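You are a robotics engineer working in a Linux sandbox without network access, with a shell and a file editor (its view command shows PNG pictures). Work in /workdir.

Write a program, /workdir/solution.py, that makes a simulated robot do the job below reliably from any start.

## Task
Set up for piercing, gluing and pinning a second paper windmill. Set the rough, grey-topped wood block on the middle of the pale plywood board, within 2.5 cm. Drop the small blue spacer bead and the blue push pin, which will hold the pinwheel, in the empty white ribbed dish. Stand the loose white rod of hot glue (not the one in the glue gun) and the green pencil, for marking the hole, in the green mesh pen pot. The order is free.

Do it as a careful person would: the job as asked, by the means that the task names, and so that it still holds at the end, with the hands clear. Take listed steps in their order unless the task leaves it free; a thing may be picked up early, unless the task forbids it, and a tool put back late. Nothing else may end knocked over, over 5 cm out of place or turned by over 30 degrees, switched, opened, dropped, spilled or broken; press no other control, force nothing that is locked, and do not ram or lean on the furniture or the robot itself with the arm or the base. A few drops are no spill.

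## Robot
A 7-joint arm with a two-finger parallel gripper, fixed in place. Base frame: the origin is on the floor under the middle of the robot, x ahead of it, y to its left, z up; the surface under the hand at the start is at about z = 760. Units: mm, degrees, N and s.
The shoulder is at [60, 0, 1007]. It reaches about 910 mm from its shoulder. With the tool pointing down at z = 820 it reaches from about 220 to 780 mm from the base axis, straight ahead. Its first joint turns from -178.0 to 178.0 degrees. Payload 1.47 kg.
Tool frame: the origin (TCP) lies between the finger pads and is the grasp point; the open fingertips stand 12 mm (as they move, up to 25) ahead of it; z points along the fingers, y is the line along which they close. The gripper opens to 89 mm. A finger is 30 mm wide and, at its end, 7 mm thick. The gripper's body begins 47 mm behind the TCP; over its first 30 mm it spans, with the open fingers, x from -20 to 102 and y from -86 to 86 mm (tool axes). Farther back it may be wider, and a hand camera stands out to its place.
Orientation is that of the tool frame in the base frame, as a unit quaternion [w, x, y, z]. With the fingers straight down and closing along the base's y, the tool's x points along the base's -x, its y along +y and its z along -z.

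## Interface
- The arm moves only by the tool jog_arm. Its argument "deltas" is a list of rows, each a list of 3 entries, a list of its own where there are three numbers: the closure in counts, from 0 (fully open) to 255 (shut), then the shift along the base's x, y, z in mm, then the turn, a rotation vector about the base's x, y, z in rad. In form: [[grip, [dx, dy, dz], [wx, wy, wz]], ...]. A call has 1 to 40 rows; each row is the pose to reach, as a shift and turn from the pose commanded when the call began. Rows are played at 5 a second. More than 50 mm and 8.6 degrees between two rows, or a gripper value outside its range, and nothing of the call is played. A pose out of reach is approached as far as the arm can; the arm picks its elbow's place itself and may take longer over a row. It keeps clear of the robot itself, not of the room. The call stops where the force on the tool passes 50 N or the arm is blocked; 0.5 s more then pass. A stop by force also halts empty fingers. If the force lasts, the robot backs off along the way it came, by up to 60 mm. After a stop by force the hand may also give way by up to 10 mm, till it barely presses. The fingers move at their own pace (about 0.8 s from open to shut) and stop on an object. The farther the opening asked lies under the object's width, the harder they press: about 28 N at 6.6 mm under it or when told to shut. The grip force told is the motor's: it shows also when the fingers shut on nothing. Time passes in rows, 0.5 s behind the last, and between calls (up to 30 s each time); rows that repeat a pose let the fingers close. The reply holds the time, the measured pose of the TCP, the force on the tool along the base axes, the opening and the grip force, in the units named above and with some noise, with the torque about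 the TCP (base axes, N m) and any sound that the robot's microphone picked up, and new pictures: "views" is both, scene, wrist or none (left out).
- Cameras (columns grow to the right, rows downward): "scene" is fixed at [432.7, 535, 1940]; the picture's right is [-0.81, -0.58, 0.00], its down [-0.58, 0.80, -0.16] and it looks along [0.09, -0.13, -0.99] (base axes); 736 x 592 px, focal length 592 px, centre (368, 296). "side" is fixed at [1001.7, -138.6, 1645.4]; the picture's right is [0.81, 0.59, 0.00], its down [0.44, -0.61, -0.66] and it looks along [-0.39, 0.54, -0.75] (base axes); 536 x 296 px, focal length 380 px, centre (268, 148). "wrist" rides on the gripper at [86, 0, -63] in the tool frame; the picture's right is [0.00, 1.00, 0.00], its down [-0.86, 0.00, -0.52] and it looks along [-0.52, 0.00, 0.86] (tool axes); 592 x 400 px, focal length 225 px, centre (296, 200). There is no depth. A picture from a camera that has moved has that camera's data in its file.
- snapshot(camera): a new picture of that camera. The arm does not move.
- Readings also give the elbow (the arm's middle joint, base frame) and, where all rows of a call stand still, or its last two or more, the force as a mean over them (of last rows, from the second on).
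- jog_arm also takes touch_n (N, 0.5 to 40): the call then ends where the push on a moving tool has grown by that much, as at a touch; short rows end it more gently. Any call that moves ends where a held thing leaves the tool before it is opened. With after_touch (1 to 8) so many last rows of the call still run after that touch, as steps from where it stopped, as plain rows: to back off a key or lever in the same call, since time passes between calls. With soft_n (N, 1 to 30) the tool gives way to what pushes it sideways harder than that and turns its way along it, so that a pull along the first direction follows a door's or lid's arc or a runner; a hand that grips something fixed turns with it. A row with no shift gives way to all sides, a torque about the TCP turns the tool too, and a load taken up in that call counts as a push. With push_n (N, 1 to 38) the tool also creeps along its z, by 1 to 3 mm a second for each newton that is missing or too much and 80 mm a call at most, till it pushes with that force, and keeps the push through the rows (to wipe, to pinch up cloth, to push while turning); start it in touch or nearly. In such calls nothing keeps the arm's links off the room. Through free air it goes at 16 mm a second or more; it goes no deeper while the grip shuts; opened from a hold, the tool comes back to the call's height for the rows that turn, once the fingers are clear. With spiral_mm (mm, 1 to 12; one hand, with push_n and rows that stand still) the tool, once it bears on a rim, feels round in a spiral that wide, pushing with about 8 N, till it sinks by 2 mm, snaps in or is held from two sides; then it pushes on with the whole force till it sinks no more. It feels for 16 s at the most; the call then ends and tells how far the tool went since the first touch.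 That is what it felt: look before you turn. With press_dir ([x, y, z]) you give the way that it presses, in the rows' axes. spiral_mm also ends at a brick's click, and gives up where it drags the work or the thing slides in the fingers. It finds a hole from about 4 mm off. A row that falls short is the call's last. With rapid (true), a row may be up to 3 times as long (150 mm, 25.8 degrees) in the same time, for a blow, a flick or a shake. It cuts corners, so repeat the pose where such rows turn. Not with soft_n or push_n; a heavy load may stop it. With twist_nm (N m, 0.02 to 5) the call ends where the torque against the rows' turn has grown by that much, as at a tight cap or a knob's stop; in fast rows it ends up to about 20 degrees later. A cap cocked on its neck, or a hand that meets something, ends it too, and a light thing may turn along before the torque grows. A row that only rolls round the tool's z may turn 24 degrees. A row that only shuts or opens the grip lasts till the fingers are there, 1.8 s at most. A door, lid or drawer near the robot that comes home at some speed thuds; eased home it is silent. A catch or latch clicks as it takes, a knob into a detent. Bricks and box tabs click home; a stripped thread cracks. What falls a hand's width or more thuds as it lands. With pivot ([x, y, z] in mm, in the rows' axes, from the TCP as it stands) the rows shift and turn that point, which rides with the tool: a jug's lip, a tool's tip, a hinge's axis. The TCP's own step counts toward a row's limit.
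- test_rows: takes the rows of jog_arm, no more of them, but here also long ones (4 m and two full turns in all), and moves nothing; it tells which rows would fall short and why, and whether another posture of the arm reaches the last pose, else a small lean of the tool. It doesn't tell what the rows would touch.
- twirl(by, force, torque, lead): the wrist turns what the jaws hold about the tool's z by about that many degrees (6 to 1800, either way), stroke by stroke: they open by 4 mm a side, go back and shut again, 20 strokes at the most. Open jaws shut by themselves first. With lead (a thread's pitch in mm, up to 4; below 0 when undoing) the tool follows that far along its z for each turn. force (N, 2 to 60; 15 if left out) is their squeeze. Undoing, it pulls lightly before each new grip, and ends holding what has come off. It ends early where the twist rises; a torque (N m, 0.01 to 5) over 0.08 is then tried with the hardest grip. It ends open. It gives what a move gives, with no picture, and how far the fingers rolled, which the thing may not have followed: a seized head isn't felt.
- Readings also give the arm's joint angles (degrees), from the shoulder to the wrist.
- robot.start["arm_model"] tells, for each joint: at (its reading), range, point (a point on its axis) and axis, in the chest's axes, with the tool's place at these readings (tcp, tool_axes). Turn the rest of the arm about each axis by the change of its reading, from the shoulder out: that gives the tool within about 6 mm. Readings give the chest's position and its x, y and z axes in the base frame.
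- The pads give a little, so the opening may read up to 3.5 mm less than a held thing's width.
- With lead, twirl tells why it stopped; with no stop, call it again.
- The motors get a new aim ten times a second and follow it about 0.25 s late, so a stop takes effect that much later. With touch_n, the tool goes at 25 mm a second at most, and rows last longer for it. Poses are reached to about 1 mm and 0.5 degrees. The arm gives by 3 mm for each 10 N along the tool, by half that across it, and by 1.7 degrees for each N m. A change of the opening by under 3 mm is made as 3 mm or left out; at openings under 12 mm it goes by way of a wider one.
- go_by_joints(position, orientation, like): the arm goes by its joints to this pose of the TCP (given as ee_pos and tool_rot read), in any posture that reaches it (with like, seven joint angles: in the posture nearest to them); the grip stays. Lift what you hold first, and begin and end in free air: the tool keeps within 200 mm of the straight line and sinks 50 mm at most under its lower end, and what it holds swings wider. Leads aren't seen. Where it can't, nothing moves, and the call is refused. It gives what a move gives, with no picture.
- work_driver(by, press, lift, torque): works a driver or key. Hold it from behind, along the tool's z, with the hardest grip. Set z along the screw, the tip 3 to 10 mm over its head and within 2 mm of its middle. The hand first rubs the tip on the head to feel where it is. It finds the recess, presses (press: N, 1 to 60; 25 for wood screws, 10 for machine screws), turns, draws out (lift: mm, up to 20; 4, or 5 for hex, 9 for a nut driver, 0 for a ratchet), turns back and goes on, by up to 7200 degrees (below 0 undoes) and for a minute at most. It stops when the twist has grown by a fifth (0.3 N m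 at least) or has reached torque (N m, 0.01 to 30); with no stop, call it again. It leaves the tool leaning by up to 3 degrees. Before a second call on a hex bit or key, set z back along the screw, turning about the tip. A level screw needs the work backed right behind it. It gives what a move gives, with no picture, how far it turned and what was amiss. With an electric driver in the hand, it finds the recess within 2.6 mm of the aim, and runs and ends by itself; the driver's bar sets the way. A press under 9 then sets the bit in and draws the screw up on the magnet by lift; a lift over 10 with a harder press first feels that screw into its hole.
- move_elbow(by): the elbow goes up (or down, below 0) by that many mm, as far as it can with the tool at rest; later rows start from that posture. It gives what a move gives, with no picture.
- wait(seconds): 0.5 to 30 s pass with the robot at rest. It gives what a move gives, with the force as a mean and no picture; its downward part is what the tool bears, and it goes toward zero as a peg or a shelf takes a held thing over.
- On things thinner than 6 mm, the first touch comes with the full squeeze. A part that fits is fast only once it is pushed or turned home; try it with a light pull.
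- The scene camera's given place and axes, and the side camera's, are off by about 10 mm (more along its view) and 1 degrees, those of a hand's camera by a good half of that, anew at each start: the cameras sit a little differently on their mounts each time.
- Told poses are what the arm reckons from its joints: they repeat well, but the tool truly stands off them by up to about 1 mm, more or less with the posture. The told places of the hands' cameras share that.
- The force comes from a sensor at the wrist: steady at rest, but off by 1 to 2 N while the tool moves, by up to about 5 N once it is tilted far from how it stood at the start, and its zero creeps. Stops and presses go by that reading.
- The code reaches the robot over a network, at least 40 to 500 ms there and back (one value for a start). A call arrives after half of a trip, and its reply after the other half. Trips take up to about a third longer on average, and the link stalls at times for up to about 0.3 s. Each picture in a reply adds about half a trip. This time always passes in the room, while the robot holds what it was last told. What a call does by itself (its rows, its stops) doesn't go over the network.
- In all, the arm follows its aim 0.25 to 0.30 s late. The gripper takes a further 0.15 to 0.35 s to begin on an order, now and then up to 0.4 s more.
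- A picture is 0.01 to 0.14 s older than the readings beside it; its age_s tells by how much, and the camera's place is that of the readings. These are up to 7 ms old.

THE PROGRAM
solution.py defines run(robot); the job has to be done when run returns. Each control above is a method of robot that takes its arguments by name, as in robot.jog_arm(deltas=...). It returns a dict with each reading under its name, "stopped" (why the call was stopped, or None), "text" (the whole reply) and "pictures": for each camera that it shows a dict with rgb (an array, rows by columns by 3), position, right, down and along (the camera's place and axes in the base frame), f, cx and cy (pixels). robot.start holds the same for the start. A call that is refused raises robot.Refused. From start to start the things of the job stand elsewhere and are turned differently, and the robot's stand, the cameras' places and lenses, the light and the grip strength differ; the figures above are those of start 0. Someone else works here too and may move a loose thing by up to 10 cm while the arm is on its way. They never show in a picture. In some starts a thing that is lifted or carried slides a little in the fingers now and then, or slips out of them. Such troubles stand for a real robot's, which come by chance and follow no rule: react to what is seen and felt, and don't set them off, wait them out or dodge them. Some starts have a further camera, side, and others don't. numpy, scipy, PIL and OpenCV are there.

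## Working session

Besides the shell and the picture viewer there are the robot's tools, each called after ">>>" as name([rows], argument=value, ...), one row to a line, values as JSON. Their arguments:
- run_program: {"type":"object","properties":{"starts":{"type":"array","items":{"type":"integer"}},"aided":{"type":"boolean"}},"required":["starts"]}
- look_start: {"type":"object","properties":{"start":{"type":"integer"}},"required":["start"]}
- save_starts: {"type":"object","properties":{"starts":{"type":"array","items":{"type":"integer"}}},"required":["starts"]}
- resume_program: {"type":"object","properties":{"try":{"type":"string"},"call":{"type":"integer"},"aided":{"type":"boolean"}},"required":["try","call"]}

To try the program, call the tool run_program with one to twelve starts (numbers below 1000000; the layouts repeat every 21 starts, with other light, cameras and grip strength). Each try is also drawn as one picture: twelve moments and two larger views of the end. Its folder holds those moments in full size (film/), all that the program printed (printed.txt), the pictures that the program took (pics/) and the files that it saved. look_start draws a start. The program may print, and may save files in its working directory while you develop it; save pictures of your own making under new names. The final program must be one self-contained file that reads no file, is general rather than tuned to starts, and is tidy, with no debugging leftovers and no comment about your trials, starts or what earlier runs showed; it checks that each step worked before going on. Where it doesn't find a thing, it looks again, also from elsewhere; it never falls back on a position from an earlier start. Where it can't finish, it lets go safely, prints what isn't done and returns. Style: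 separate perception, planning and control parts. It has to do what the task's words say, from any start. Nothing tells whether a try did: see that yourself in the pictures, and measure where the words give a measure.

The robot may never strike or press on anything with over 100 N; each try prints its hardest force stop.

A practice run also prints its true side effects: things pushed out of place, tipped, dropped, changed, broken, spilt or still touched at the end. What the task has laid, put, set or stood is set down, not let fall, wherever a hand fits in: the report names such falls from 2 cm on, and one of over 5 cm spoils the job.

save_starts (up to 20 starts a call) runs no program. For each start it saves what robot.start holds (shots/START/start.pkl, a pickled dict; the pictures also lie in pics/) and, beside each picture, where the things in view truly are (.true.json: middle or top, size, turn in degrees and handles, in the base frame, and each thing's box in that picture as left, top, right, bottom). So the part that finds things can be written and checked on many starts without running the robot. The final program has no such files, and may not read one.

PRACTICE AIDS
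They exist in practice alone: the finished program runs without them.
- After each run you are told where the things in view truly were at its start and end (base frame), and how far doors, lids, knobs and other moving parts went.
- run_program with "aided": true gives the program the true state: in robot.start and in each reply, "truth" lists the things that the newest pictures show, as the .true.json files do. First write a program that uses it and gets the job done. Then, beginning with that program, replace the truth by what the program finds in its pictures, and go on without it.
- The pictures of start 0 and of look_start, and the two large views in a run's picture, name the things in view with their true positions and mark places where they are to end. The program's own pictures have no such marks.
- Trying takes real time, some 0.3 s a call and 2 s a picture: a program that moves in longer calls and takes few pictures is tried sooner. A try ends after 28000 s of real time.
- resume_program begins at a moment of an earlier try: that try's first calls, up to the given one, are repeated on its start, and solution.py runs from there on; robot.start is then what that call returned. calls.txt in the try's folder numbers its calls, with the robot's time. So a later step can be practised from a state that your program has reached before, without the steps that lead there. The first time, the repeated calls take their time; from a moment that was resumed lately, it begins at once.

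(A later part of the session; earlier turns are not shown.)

```bash
cd /workdir; cat src/a_head.py src/b_see.py
```

```text
"""Set a craft table up for a second paper windmill.

The wood block goes on the plywood board, the bead and the push pin into the dish, and the
glue rod and the pencil into the pen pot. Lengths are in mm, in the robot's base frame.

Perception  calibrates the hand camera on the fingers and fits the things' outlines.
Planning    chooses grasps, releases and paths that the arm reaches and that stay clear.
Control     moves the hand and reports what it feels.
Job         looks, does one step, checks it, and goes on until nothing is left to do.
"""
from dataclasses import dataclass, field, replace
from functools import lru_cache
from itertools import product

import cv2
import numpy as np
from scipy import ndimage
from scipy.optimize import least_squares
from scipy.spatial.transform import Rotation

# ======================================================================================
# What is known beforehand, and geometry that all parts share
# ======================================================================================

TABLE_Z = 760.0
UP = np.array([0.0, 0.0, 1.0])

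SIZE = {  # length, width and height of each thing as it rests on the table
    "block": (136.0, 48.0, 45.0),
    "board": (130.0, 90.0, 9.0),
    "dish": (89.0, 89.0, 46.0),
    "pot": (80.0, 80.0, 98.0),
    "rod": (100.0, 7.0, 7.0),
    "pencil": (172.0, 7.5, 7.5),
    "bead": (12.0, 12.0, 6.0),
    "pin": (15.0, 9.0, 9.0),
}
HOLLOW = {"dish": (37.0, 8.0), "pot": (37.0, 4.0)}  # inner radius, height of the floor
GOAL = {"bead": "dish", "pin": "dish", "block": "board", "rod": "pot", "pencil": "pot"}
GRIP = {  # the least and the most opening at which the fingers hold each thing properly
    "bead": (3.0, 17.0),
    "pin": (3.0, 17.0),
    "block": (41.0, 54.0),
    "rod": (3.0, 9.5),
    "pencil": (3.0, 9.5),
}
STICKS = ("rod", "pencil")
TRINKETS = ("bead", "pin")

FULL_GAP = 88.8
PAD_HALF_WIDTH = 15.0
CAMERA_PITCH = np.radians(31.0)  # at this tilt of the tool its camera looks straight down


class Trouble(Exception):
    """A step went wrong; the job lets go, looks again and retries."""


@dataclass
class Thing:
    name: str
    xy: np.ndarray
    yaw: float = 0.0
    base: float = TABLE_Z  # height of its underside
    score: float = 1.0  # how well it matched the picture
    seen: float = 1.0  # the share of its outline that showed
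    slender: float = 1.0  # length over width, of a blue spot
    area: float = 0.0  # of a blue spot
    roll: int = 0  # of a block that is not grey side up: +1 or -1, the sense in which to roll it about its length

    @property
    def top(self):
        return self.base + SIZE[self.name][2]

    @property
    def middle(self):
        return np.append(self.xy, (self.base + self.top) / 2)

    def to_base(self, points):
        """Points given along, across and above the thing's foot, in the base frame."""
        return np.asarray(points) @ turn_about_z(self.yaw).T + np.append(self.xy, self.base)


@dataclass
class Pose:
    p: np.ndarray
    R: np.ndarray
    q: np.ndarray = None  # joint angles that reach it

    def shifted(self, by):
        return Pose(self.p + by, self.R, self.q)

    def to_base(self, points):
        return np.asarray(points) @ self.R.T + self.p

    def to_tool(self, points):
        return (np.asarray(points) - self.p) @ self.R


def heading(angle):
    return np.array([np.cos(angle), np.sin(angle), 0.0])


def wrap(angle, period=2 * np.pi):
    return (angle + period / 2) % period - period / 2


def turn_about_z(angle):
    c, s = np.cos(angle), np.sin(angle)
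    return np.array([[c, -s, 0.0], [s, c, 0.0], [0.0, 0.0, 1.0]])


def turn_between(start, end):
    return Rotation.from_matrix(end @ start.T).as_rotvec()


def tool_axes(azimuth, tilt=0.0):
    """Fingers down, the camera on the azimuth's side; a tilt points the fingers that way."""
    x = heading(azimuth) * np.cos(tilt) + UP * np.sin(tilt)
    z = heading(azimuth) * np.sin(tilt) - UP * np.cos(tilt)
    return np.column_stack([x, np.cross(z, x), z])


def tip_reach(gap):
    """How far the fingertips stand ahead of the TCP at this opening."""
    return np.sqrt(55.0 ** 2 - (gap / 2 - 9.0) ** 2) - 29.9


def grid(*axes):
    return np.stack(np.meshgrid(*axes, indexing="ij"), -1).reshape(-1, len(axes))


def box_points(x, y, z, step):
    """Points on the faces of a box that is given by its three ranges."""
    axes = [np.linspace(a, b, int(np.ceil(abs(b - a) / step)) + 1) for a, b in (x, y, z)]
    points = grid(*axes)
    return points[np.any([np.isin(points[:, k], r) for k, r in enumerate((x, y, z))], axis=0)]


def finger_boxes(gap):
    """The moving parts of the gripper as boxes in the tool frame."""
    g, t = gap / 2, tip_reach(gap)
    half = [((-15.5, 15.5), (g, g + 8), (t - 40, t)),
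            ((-9, 9), (g + 8, g + 16), (t - 40, t - 14)),
            ((-16, 16), (g, g + 21), (t - 56, t - 37)),
            ((-17, 17), (10, g + 21), (-55, t - 50)),
            ((-10, 10), (g + 16, g + 35), (t - 70, t - 48)),
            ((-10, 10), (30, max(g + 42, 62)), (-95, t - 62))]
    return half + [(x, (-y[1], -y[0]), z) for x, y, z in half]


# ======================================================================================
# Perception
# ======================================================================================

CAMERA_PLACE = np.array([86.0, 0.0, -63.0])  # the hand camera in the tool frame, roughly
COLOUR = {  # the map in which each thing stands out; a thing may hide those listed after it
    "pot": "green", "dish": "not cloth", "block": "grey", "board": "tan", "rod": "white", "pencil": "green"}
SURE = {  # the least score at which an outline is taken for the thing
    "pot": 0.3, "dish": 0.45, "block": 0.4, "board": 0.5, "rod": 0.6, "pencil": 0.45}
DISH_TAPER = 3.0  # its foot is that much narrower than its rim
PAINTED = {"pencil": 136.0, "rod": 100.0}  # the length over which a stick has its colour


def ramp(value, nought, one):
    return np.clip((value - nought) / (one - nought), 0, 1)


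def colour_maps(rgb):
    """How much each pixel has the things' colours, or any but that of the red cloth."""
    r, g, b = cv2.GaussianBlur(rgb.astype(np.float32), (0, 0), 0.6).transpose(2, 0, 1)
    warm, yellow = (r - g) / (r + g + 20), (g - b) / (g + b + 20)
    warm *= 1 + 0.6 * ramp(r, 240, 254)  # clipping washes the red out
    light = np.median(r[warm > 0.3]) if (warm > 0.3).any() else 220.0
    neutral, lit = ramp(yellow, 0.14, 0.06), ramp(g, 0.15 * light, 0.3 * light)
    return {"bright": np.maximum(r, g),
            "not cloth": ramp(warm, 0.33, 0.12),
            "grey": ramp(warm, 0.2, 0.06) * neutral * lit,
            "wood": ramp(warm, 0.25, 0.12) * ramp(warm, -0.08, -0.03) * lit * ramp(r, 0.85 * light, 0.68 * light),
            "tan": ramp(warm, 0.28, 0.1) * ramp(yellow, 0.04, 0.09) * ramp(warm, -0.1, -0.03),
            "white": ramp(warm, 0.3, 0.06) * neutral * ramp(b, 0.3 * light, 0.55 * light),
            "green": ramp(warm, 0.24, -0.02) * ramp(yellow, 0.04, 0.13) * ramp(r, 0.85 * light, 0.62 * light),
            "blue": -yellow,
            "brown": warm + yellow}


def colour_of(thing):
    """A block that has tipped over shows no grey, but is darker than cloth and board."""
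    return "wood" if thing.roll else COLOUR[thing.name]


def at_pixels(layer, pixels):
    return ndimage.map_coordinates(layer, [pixels[..., 1], pixels[..., 0]], order=1, cval=np.nan)


class View:
    """A picture, with the camera's place and what can't be seen in it."""

    def __init__(self, picture, tool=None, gap=None):
        self.maps = colour_maps(picture["rgb"])
        self.shape = picture["rgb"].shape[:2]
        self.f, self.centre = picture["f"], np.array([picture["cx"], picture["cy"]]) - 0.5
        axes = np.column_stack([picture[k] for k in ("right", "down", "along")])
        self.told = Pose(np.array(picture["position"], float), Rotation.from_matrix(axes).as_matrix())
        self.camera, self.tool, self.gap = self.told, tool, gap
        self.hidden = np.zeros(self.shape, bool)

    def remount(self, error):
        """Corrects the camera's told place by a shift and a turn in its own axes."""
        self.camera = Pose(self.told.to_base(error[:3]), self.told.R @ Rotation.from_rotvec(error[3:]).as_matrix())

    def project(self, points):
        seen = self.camera.to_tool(points)
        return self.centre + self.f * seen[..., :2] / np.maximum(seen[..., 2:], 1.0)

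    def on_plane(self, pixels, z):
        """Where the pixels' rays meet a level; far off for those that point away from it."""
        flat = (np.asarray(pixels) - self.centre) / self.f
        rays = np.concatenate([flat, np.ones_like(flat[..., :1])], -1) @ self.camera.R.T
        return self.camera.p + rays * (z - self.camera.p[2]) / np.minimum(rays[..., 2:], -1e-3)

    def silhouette(self, points, margin=3):
        """The pixels that the convex hull of some points covers."""
        mask = np.zeros(self.shape, np.uint8)
        points = points[self.camera.to_tool(points)[:, 2] > 10.0]
        if len(points):
            hull = cv2.convexHull(np.round(self.project(points)).astype(np.int32))
            cv2.fillConvexPoly(mask, hull, 1)
            cv2.polylines(mask, [hull], True, 1, 2 * margin + 1)
        return mask > 0

    def hide_hand(self, load=()):
        for box in finger_boxes(self.gap) + [((-20, 20), (-52, 52), (-77, -47))]:
            self.hidden |= self.silhouette(self.tool.to_base(grid(*box)), 2)
        if len(load):
            self.hidden |= self.silhouette(self.tool.to_base(load), 13)

    def layer(self, colour, behind=(), grow=0.0):
        """A colour map, NaN where the hand or one of the given things is in the way."""
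        hidden = self.hidden.copy()
        for thing in behind:
            hidden |= self.silhouette(hull_points(thing, grow))
        return np.where(hidden, np.nan, self.maps[colour]).astype(np.float32)

    def sample(self, layer, points):
        return at_pixels(layer, self.project(points))

    def from_above(self, layer, xs, ys, z):
        """The layer as a map of that level, indexed by x and then y."""
        return self.sample(layer, grid(xs, ys, [z])).reshape(len(xs), len(ys))


def finger_outline(view):
    """Points on the fingers' outline, and its outward normals in the picture."""
    shut = view.gap < 10.0
    g, t = (-1.1 if shut else view.gap / 2), tip_reach(view.gap)
    edges = [((15, g + 3, t - 1.4), (15, g + 6, t - 1.4), (0, 0, 1)),  # from, to, outward
             ((15, g + 7.1, t - 3), (15, g + 7.1, t - 13), (0, 1, 0)),
             ((7, g + 14.2, t - 12), (7, g + 14.2, t - 30), (0, 1, 0))]
    if shut:
        edges += [((7, g + 9, t - 10.3), (7, g + 13, t - 10.3), (0, 0, 1))]
    else:
        edges += [((11, g, t - 0.9), (-11, g, t - 0.9), (0, 0, 1)),
                  ((-14.7, g, t - 4), (-14.7, g, t - 30), (0, -1, 0))]
    start, end, out = np.repeat(np.concatenate([edges, np.multiply(edges, (1, -1, 1))]), 6, 0).transpose(1, 0, 2)
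    points = start + (end - start) * np.resize(np.linspace(0, 1, 6), len(start))[:, None]
    at, onward, outward = (view.project(view.tool.to_base(points + step)) for step in (0, (end - start) / 20, out))
    normals = (onward - at)[:, ::-1] * (1, -1) / np.linalg.norm(onward - at, axis=1, keepdims=True)
    return view.tool.to_base(points), normals * np.sign((normals * (outward - at)).sum(1, keepdims=True))


def nearest_edges(view, points, normals, reach):
    """Where the picture gets brighter along each normal, and how clearly."""
    offsets = np.arange(-reach - 1, reach + 1.1, 0.25)
    at = view.project(points)
    profile = at_pixels(view.maps["bright"], at[:, None] + normals[:, None] * offsets[:, None])
    rise = np.nan_to_num(profile[:, 8:] - profile[:, :-8])
    weight = np.maximum(rise - 0.6 * rise.max(1, keepdims=True), 0) + 1e-9
    return at + normals * (weight @ offsets[4:-4] / weight.sum(1))[:, None], ramp(rise.max(1), 12, 45)


def mount_error(views):
    """How the hand camera sits off its told place, judged by where the fingers show."""
    outlines = [finger_outline(view) for view in views]
    shifts = grid(np.arange(-18, 19, 1.5), np.arange(-18, 19, 1.5), np.arange(-30, 31, 3.0))
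    match = np.zeros(len(shifts))
    for view, (points, normals) in zip(views, outlines):
        at = view.project(points - (shifts @ view.told.R.T)[:, None])
        outside, inside = (at_pixels(view.maps["bright"], at + step * normals) for step in (2.5, -2.5))
        match += np.nan_to_num(ramp(outside - inside, 0, 60)).sum(1)
    error = np.append(shifts[np.argmax(match)], np.zeros(3))

    def misses(error, edges):
        rows = [error / (6, 6, 8, 0.0015, 0.0015, 0.003)]
        for view, (points, normals), (found, weight) in zip(views, outlines, edges):
            view.remount(error)
            rows.append(((view.project(points) - found) * normals).sum(1) * weight / 0.6)
        return np.concatenate(rows)

    for reach in (4, 3, 2):
        for view in views:
            view.remount(error)
        edges = [nearest_edges(view, *outline, reach) for view, outline in zip(views, outlines)]
        error = least_squares(misses, error, loss="soft_l1", x_scale=[1, 1, 1, 0.01, 0.01, 0.01], args=[edges]).x
    return error


def mean_seen(values):
    seen = ~np.isnan(values)
    return np.where(seen, values, 0).sum(-1) / np.maximum(seen.sum(-1), 1)


def hull_points(thing, grow=0.0):
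    length, width, height = np.add(SIZE[thing.name], (2 * grow, 2 * grow, 0))
    if thing.name in HOLLOW:
        ring = np.array([heading(a) for a in np.linspace(0, 2 * np.pi, 24)]) * width / 2
        return thing.to_base(np.vstack([ring, ring + UP * height]))
    return thing.to_base(grid((-length / 2, length / 2), (-width / 2, width / 2), (0, height)))


def outline(name):
    """A thing's edges in its own frame: points, outward normals, how deep its colour goes
    behind them, and the height of the edge that shows where that side faces the camera."""
    length, width, height = SIZE[name]
    if name in HOLLOW:
        ring = np.array([heading(a) for a in np.arange(40) * np.pi / 20])
        edges = {"dish": [(44.5, 1, 10.0, 44.0, 0.0)],  # radius, outward or inward, depth, the two heights
                 "pot": [(40.5, 1, 2.0, 95.0, 95.0), (36.5, -1, 2.0, 95.0, 95.0), (40.0, 1, 10.0, 4.0, 4.0)]}
        parts = [(ring * radius + UP * z, ring * sense, np.full(40, depth), np.full(40, facing))
                 for radius, sense, depth, z, facing in edges[name]]
        return [np.concatenate(part) for part in zip(*parts)]
    length = PAINTED.get(name, length)
    z = height / 2 if name in STICKS else height
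    along, across = np.linspace(-0.45, 0.45, 16) * length, np.linspace(-0.4, 0.4, 7) * width
    sides = [grid(along, [s * width / 2], [z]) for s in (1, -1)]
    ends = [grid([s * length / 2], across * (0.3 if name in STICKS else 1), [z]) for s in (1, -1)]
    normals = np.repeat([[0, 1, 0], [0, -1, 0], [1, 0, 0], [-1, 0, 0]], (16, 16, 7, 7), axis=0)
< truncated lines 339-440 >
...an(tints))
    return np.nan


def blue_spots(view, z, behind=()):
    """Small blue blobs, as things lying at that level with their area in mm^2."""
    blue = view.layer("blue", behind)
    labels, _ = ndimage.label(np.nan_to_num(blue) > 0.06)
    cut = set(labels[ndimage.binary_dilation(np.isnan(blue), iterations=1, border_value=1)])
    spots = []
    for label, (rows, columns) in ndimage.value_indices(labels, ignore_value=0).items():
        weight = blue[rows, columns]
        if label in cut or len(rows) < 3 or weight.max() < 0.13:
            continue
        pixels = np.column_stack([columns, rows])
        xy = view.on_plane(pixels, z + 4.0)[:, :2]
        middle = np.average(xy, axis=0, weights=weight)
        steps = view.on_plane(pixels.mean(0) + [[0, 0], [1, 0], [0, 1]], z + 4.0)[:, :2]
        area = len(rows) * abs(np.linalg.det(steps[1:] - steps[0]))
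        spread, axes = np.linalg.eigh(np.cov(xy.T, aweights=weight) + 0.5 * np.eye(2))
        if 20 < area < 450:
            spots.append(Thing("bead", middle, np.arctan2(axes[1, 1], axes[0, 1]), z, float(weight.max()),
                               slender=np.sqrt(spread[1] / spread[0]), area=area))
    return spots


def lies_free(view, spot):
    """Whether a spot is ringed by cloth or board, unlike a blue part of something larger."""
    ring = spot.to_base([heading(a) * 15.0 for a in np.arange(16) * np.pi / 8])
    return mean_seen(view.sample(view.layer("not cloth") * (1 - view.maps["tan"]), ring)) < 0.6


def leaning_sticks(pot, name):
    """Feet and directions of the ways a stick can lean from the pot's floor to its wall."""
    inner, floor = HOLLOW["pot"]
    length, width, _ = SIZE[name]
    free, depth = inner - width / 2, SIZE["pot"][2] - floor
    spots = np.arange(-33.0, 34, 3)
    x, y, way = grid(spots, spots, np.radians(np.arange(0, 360, 4))).T
    run = np.column_stack([free * np.cos(way) - x, free * np.sin(way) - y])
    span = np.linalg.norm(run, axis=1)
    stable = ((np.hypot(x, y) < free + 1) & (span > (12 if name == "rod" else 20))
              & (np.abs(x * np.sin(way) - y * np.cos(way)) < 22))
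    axis = np.column_stack([run, np.minimum(np.sqrt(length ** 2 - span ** 2), depth)])[stable]
    foot = np.column_stack([x, y, np.full(len(x), floor + 2.0)])[stable] + np.append(pot.xy, pot.base)
    return foot, axis / np.linalg.norm(axis, axis=1, keepdims=True)


def stick_in_pot(view, pot, name):
    """The foot and head of a stick that leans in the pot, seen from above; or None."""
    foot, axis = leaning_sticks(pot, name)
    length = SIZE[name][0]
    if name == "rod":
        stations = np.linspace(5.0, length - 3, 12)
    else:  # the green pencil only stands out above the green pot
        stations = np.linspace((pot.top - foot[:, 2]) / axis[:, 2] + 14, (length + PAINTED[name]) / 2, 12).T
    spine = foot[:, None] + stations[..., None] * axis[:, None]
    aside = np.cross(axis[:, None], spine - view.camera.p)
    aside *= 7.0 / np.linalg.norm(aside, axis=-1, keepdims=True)
    layer = view.layer(COLOUR[name])
    on, left, right = (view.sample(layer, spine + step) for step in (0, aside, -aside))
    contrast = np.nan_to_num(on - (left + right) / 2 - 0.25 * np.abs(left - right)).mean(1)
    shown = np.linalg.norm(view.project(spine[:, -1]) - view.project(spine[:, 0]), axis=1)
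    least = 0.4 if name == "rod" else 0.28  # a steep pencil mirrors the cloth
    k = np.argmax((contrast - 0.75 * least) * (shown + 5.0))
    return (foot[k], foot[k] + length * axis[k]) if contrast[k] > least and shown[k] > 8.0 else None


class Table:
    """The cloth's extent, and the clutter that is not part of the job, as maps from above."""

    CELL = 3.0
    AXIS = np.arange(-1100, 1100, CELL)
    LOW, HIGH = 8.0, 55.0  # the heights taken for thin and for bulky clutter

    def __init__(self, views):
        cloth = ndimage.binary_opening(self.mosaic(views, "not cloth") < 0.4, iterations=2)
        labels, count = ndimage.label(cloth)
        self.top = np.zeros(cloth.shape, np.uint8)
        if count:
            cells = np.argwhere(labels == np.argmax(np.bincount(labels[cloth])))
            cv2.fillConvexPoly(self.top, cv2.convexHull(cells[:, ::-1].astype(np.int32)), 1)
        self.inside = self.spread(self.top == 0) - self.spread(self.top == 1)
        self.clutter = []

    def mosaic(self, views, colour, behind=(), grow=0.0):
        """Each cell as the nearest camera that sees it has it."""
        plan = np.full((len(self.AXIS),) * 2, np.nan)
        nearest = np.full(plan.shape, np.inf)
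        for view in views:
            seen = view.from_above(view.layer(colour, behind, grow), self.AXIS, self.AXIS, TABLE_Z)
            away = np.hypot(self.AXIS[:, None] - view.camera.p[0], self.AXIS - view.camera.p[1])
            better = ~np.isnan(seen) & (away < nearest)
            plan[better], nearest[better] = seen[better], away[better]
        return plan

    def spread(self, cells):
        """Each cell's distance from the given ones."""
        return cv2.distanceTransform((~cells).astype(np.uint8), cv2.DIST_L2, 5) * self.CELL

    def at(self, plan, points):
        return ndimage.map_coordinates(plan, (points[:, :2].T - self.AXIS[0]) / self.CELL, order=1, mode="nearest")

    def margin(self, points):
        """How far the points are inside the table's edge."""
        return self.at(self.inside, points)

    def mark_clutter(self, views, known):
        """Takes whatever covers the cloth, but for the known things, as clutter."""
        cells = (self.mosaic(views, "not cloth", known, 6.0) > 0.42) & (self.inside > 20.0)
        labels, _ = ndimage.label(cells, np.ones((3, 3)))
        cells &= np.bincount(labels.ravel())[labels] > 8
        bulky = np.isin(labels, labels[self.spread(~cells) > 10.0])
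        self.clutter = [(self.spread(part), height) for part, height in ((cells, self.LOW), (bulky, self.HIGH))]

    def distance(self, points):
        """From the clutter; never nil, as its shape is only guessed."""
        apart = [np.hypot(self.at(plan, points), np.maximum(points[:, 2] - TABLE_Z - height, 0))
                 for plan, height in self.clutter]
        return np.maximum(np.min(apart + [np.full(len(points), 1e3)], axis=0), 1.5)


class World:
    """Where everything is, as far as the pictures so far tell."""

    REACH = 890.0  # from the shoulder; what lies farther off is not part of the job

    def __init__(self, shoulder, table):
        self.shoulder, self.table = shoulder, table
        self.things = {}  # those that rest on the table or on the board
        self.standing = {}  # foot and head of the sticks in the pot
        self.in_dish = []  # the blue spots there
        self.dropped_in = set()  # the trinkets that were let go there
        self.done = set()
        self.grey = np.nan  # the tint of the block's top, as first seen
        self.roll_axis = heading(0.0)  # about which the block was last rolled

    def find(self, name):
        if name not in self.things:
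            raise Trouble(f"the {name} was not found")
        return self.things[name]

    def in_reach(self, points):
        return (np.hypot(*(points[:, :2] - self.shoulder[:2]).T) < self.REACH) & (self.table.margin(points) > -15.0)

    def sector(self):
        """The first and last bearing, from the shoulder, at which the table is in reach."""
        cells = grid(Table.AXIS[::5], Table.AXIS[::5])
        ways = (cells[self.in_reach(cells)] - self.shoulder[:2]) @ (1, 1j)
        if not len(ways):
            return -1.5, 1.5
        middle = ways.mean()
        return np.angle(middle) + np.percentile(np.angle(ways / middle), (1, 99))

    def hiding(self, name):
        """The known things that may stand in the way of a view of this one."""
        order = list(COLOUR)
        return [t for other, t in self.things.items() if other in order[:order.index(name)] and other not in STICKS]

    def level(self, xy):
        """The height of what a thing at this place rests on."""
        board = self.things.get("board")
        on_board = board and np.all(np.abs((xy - board.xy) @ turn_about_z(board.yaw)[:2, :2])
                                    < np.divide(SIZE["board"][:2], 2))
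        return board.top if on_board else TABLE_Z

    def survey(self, views):
        """Finds all the things anew."""
        self.table = Table(views)
        last, self.things = self.things, {}
        for name in (name for name in COLOUR if name not in self.standing):
            found = locate(views, name, COLOUR[name], self.in_reach, self.hiding(name), last.get(name))
            if name == "block":
                found = self.judge_face(views, found)
                if (not found or found.roll) and np.isfinite(self.grey):
                    tipped = locate(views, name, "wood", self.in_reach, self.hiding(name), found)
                    found = self.judge_face(views, tipped) or found
            if found:
                self.things[name] = found
        block, board = self.things.get("block"), last.get("board")
        if block and board and np.linalg.norm(block.xy - board.xy) < 40.0:
            self.things.setdefault("board", board)  # little of it shows under the block
        if "pot" in last and "pot" in self.things:
            shift = self.things["pot"].middle - last["pot"].middle
            self.standing = {name: (foot + shift, head + shift) for name, (foot, head) in self.standing.items()}
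        for name in ("block", *STICKS):
            thing = self.things.get(name)
            if thing and self.level(thing.xy) > TABLE_Z:
                layers = [view.layer(colour_of(thing), self.hiding(name)) for view in views]
                self.things[name] = agree(views, layers, replace(thing, base=self.level(thing.xy)))
        self.find_trinkets(views)
        self.table.mark_clutter(views, self.things.values())

    def judge_face(self, views, block):
        """A block whose top is browner than at first has tipped; it is rolled on one way until grey is up."""
        if block is None:
            return None
        tint = top_tint(views, block)
        if np.isnan(self.grey):
            self.grey = tint
        sense = 1 if self.roll_axis @ heading(block.yaw) > 0 else -1
        return replace(block, roll=sense if tint > self.grey + 0.04 else 0)

    def find_trinkets(self, views):
        """Takes the free blue spots for the trinkets, the more slender one for the pin."""
        behind = [self.things[name] for name in HOLLOW if name in self.things]
        sightings = [(np.linalg.norm(view.camera.p - spot.middle), spot) for view in views
                     for spot in blue_spots(view, TABLE_Z, behind) if lies_free(view, spot)]
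        spots = []
        for _, spot in sorted(sightings, key=lambda pair: pair[0]):
            if self.in_reach(spot.xy[None])[0] and all(np.linalg.norm(spot.xy - s.xy) > 14.0 for s in spots):
                spots.append(replace(spot, base=self.level(spot.xy)))
        names = [name for name in TRINKETS if name not in self.done]
        spots = sorted(spots[:len(names)], key=lambda spot: spot.slender)
        if len(spots) == 1 and spots[0].slender > 1.5:
            names.reverse()
        self.things.update({name: replace(spot, name=name) for name, spot in zip(names, spots)})
        self.dropped_in -= set(self.things)

    def in_view(self, view, name):
        """Whether enough of a thing's known place shows in a picture to judge it by."""
        rim = self.find(name).to_base(OUTLINE[name][0])
        return np.isfinite(view.sample(view.layer(COLOUR[name]), rim)).mean() > 0.2

    def refit(self, view, name, least_seen):
        """The thing as a close view shows it about its known place, or None."""
        thing = self.find(name)
        if name in TRINKETS:
            near = [s for s in blue_spots(view, thing.base) if np.linalg.norm(s.xy - thing.xy) < 20.0]
            return min((replace(s, name=name) for s in near), key=lambda s: np.linalg.norm(s.xy - thing.xy),
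                       default=None)
        layer = view.layer(colour_of(thing), self.hiding(name))
        fit = fit_outline(view, layer, fit_outline(view, layer, thing), least_seen)
        return fit if fit.score > 0.75 * SURE[name] else None

    def refresh(self, view, name):
        """Refines a thing's place, and those of tall things in view; trouble if it is gone."""
        for other in ("pot", "dish", "block"):
            if other != name and other in self.things:
                self.things[other] = self.refit(view, other, 0.7) or self.things[other]
        found = self.refit(view, name, 0.1 if name == "pot" else 0.3)
        if not found:
            raise Trouble(f"the {name} is not where it was")
        self.things[name] = found
        return found

    def expect(self, name, points, along):
        """Notes where a thing was let go, until it is seen there."""
        if name in STICKS:
            self.standing[name] = (points[0], points[-1])
        elif name in TRINKETS:
            self.dropped_in.add(name)
        else:
            yaw = np.arctan2(along[1], along[0])
            self.things[name] = Thing(name, points[:, :2].mean(0), yaw, self.find("board").top)

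    def inspect(self, view, goal):
        """Judges from a view from above which things are in or on a goal."""
        self.done -= {name for name in GOAL if GOAL[name] == goal}
        contents = {"board": self.on_board, "dish": self.dish_contents, "pot": self.pot_contents}[goal]
        self.done |= set(contents(view))

    def on_board(self, view):
        """The block counts if it is grey side up and well within the 25 mm asked of the board's middle."""
        block = self.judge_face([view], self.refresh(view, "block"))
        return ["block"] if np.linalg.norm(block.xy - self.refresh(view, "board").xy) < 12.0 and not block.roll else []

    def pot_contents(self, view):
        pot = self.refresh(view, "pot")
        seen = {name: stick_in_pot(view, pot, name) for name in STICKS if name not in self.things}
        self.standing = {name: ends for name, ends in seen.items() if ends}
        return self.standing

    def dish_contents(self, view):
        """One trinket may cover the other; it counts if it was let go there and lies nowhere near."""
        dish, (inner, floor) = self.refresh(view, "dish"), HOLLOW["dish"]
        spots = blue_spots(view, dish.base + floor, [self.things[n] for n in TRINKETS if n in self.things])
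        self.in_dish = [spot for spot in spots if np.linalg.norm(spot.xy - dish.xy) < inner]
        count = sum(1 + (spot.area > 190.0) for spot in self.in_dish)
        if count and not any(lies_free(view, s) for s in spots if np.linalg.norm(s.xy - dish.xy) > inner):
            count = max(count, len(self.dropped_in))
        away = [name for name in TRINKETS if name not in self.things]
        return sorted(away, key=lambda name: name not in self.dropped_in)[:count]
```

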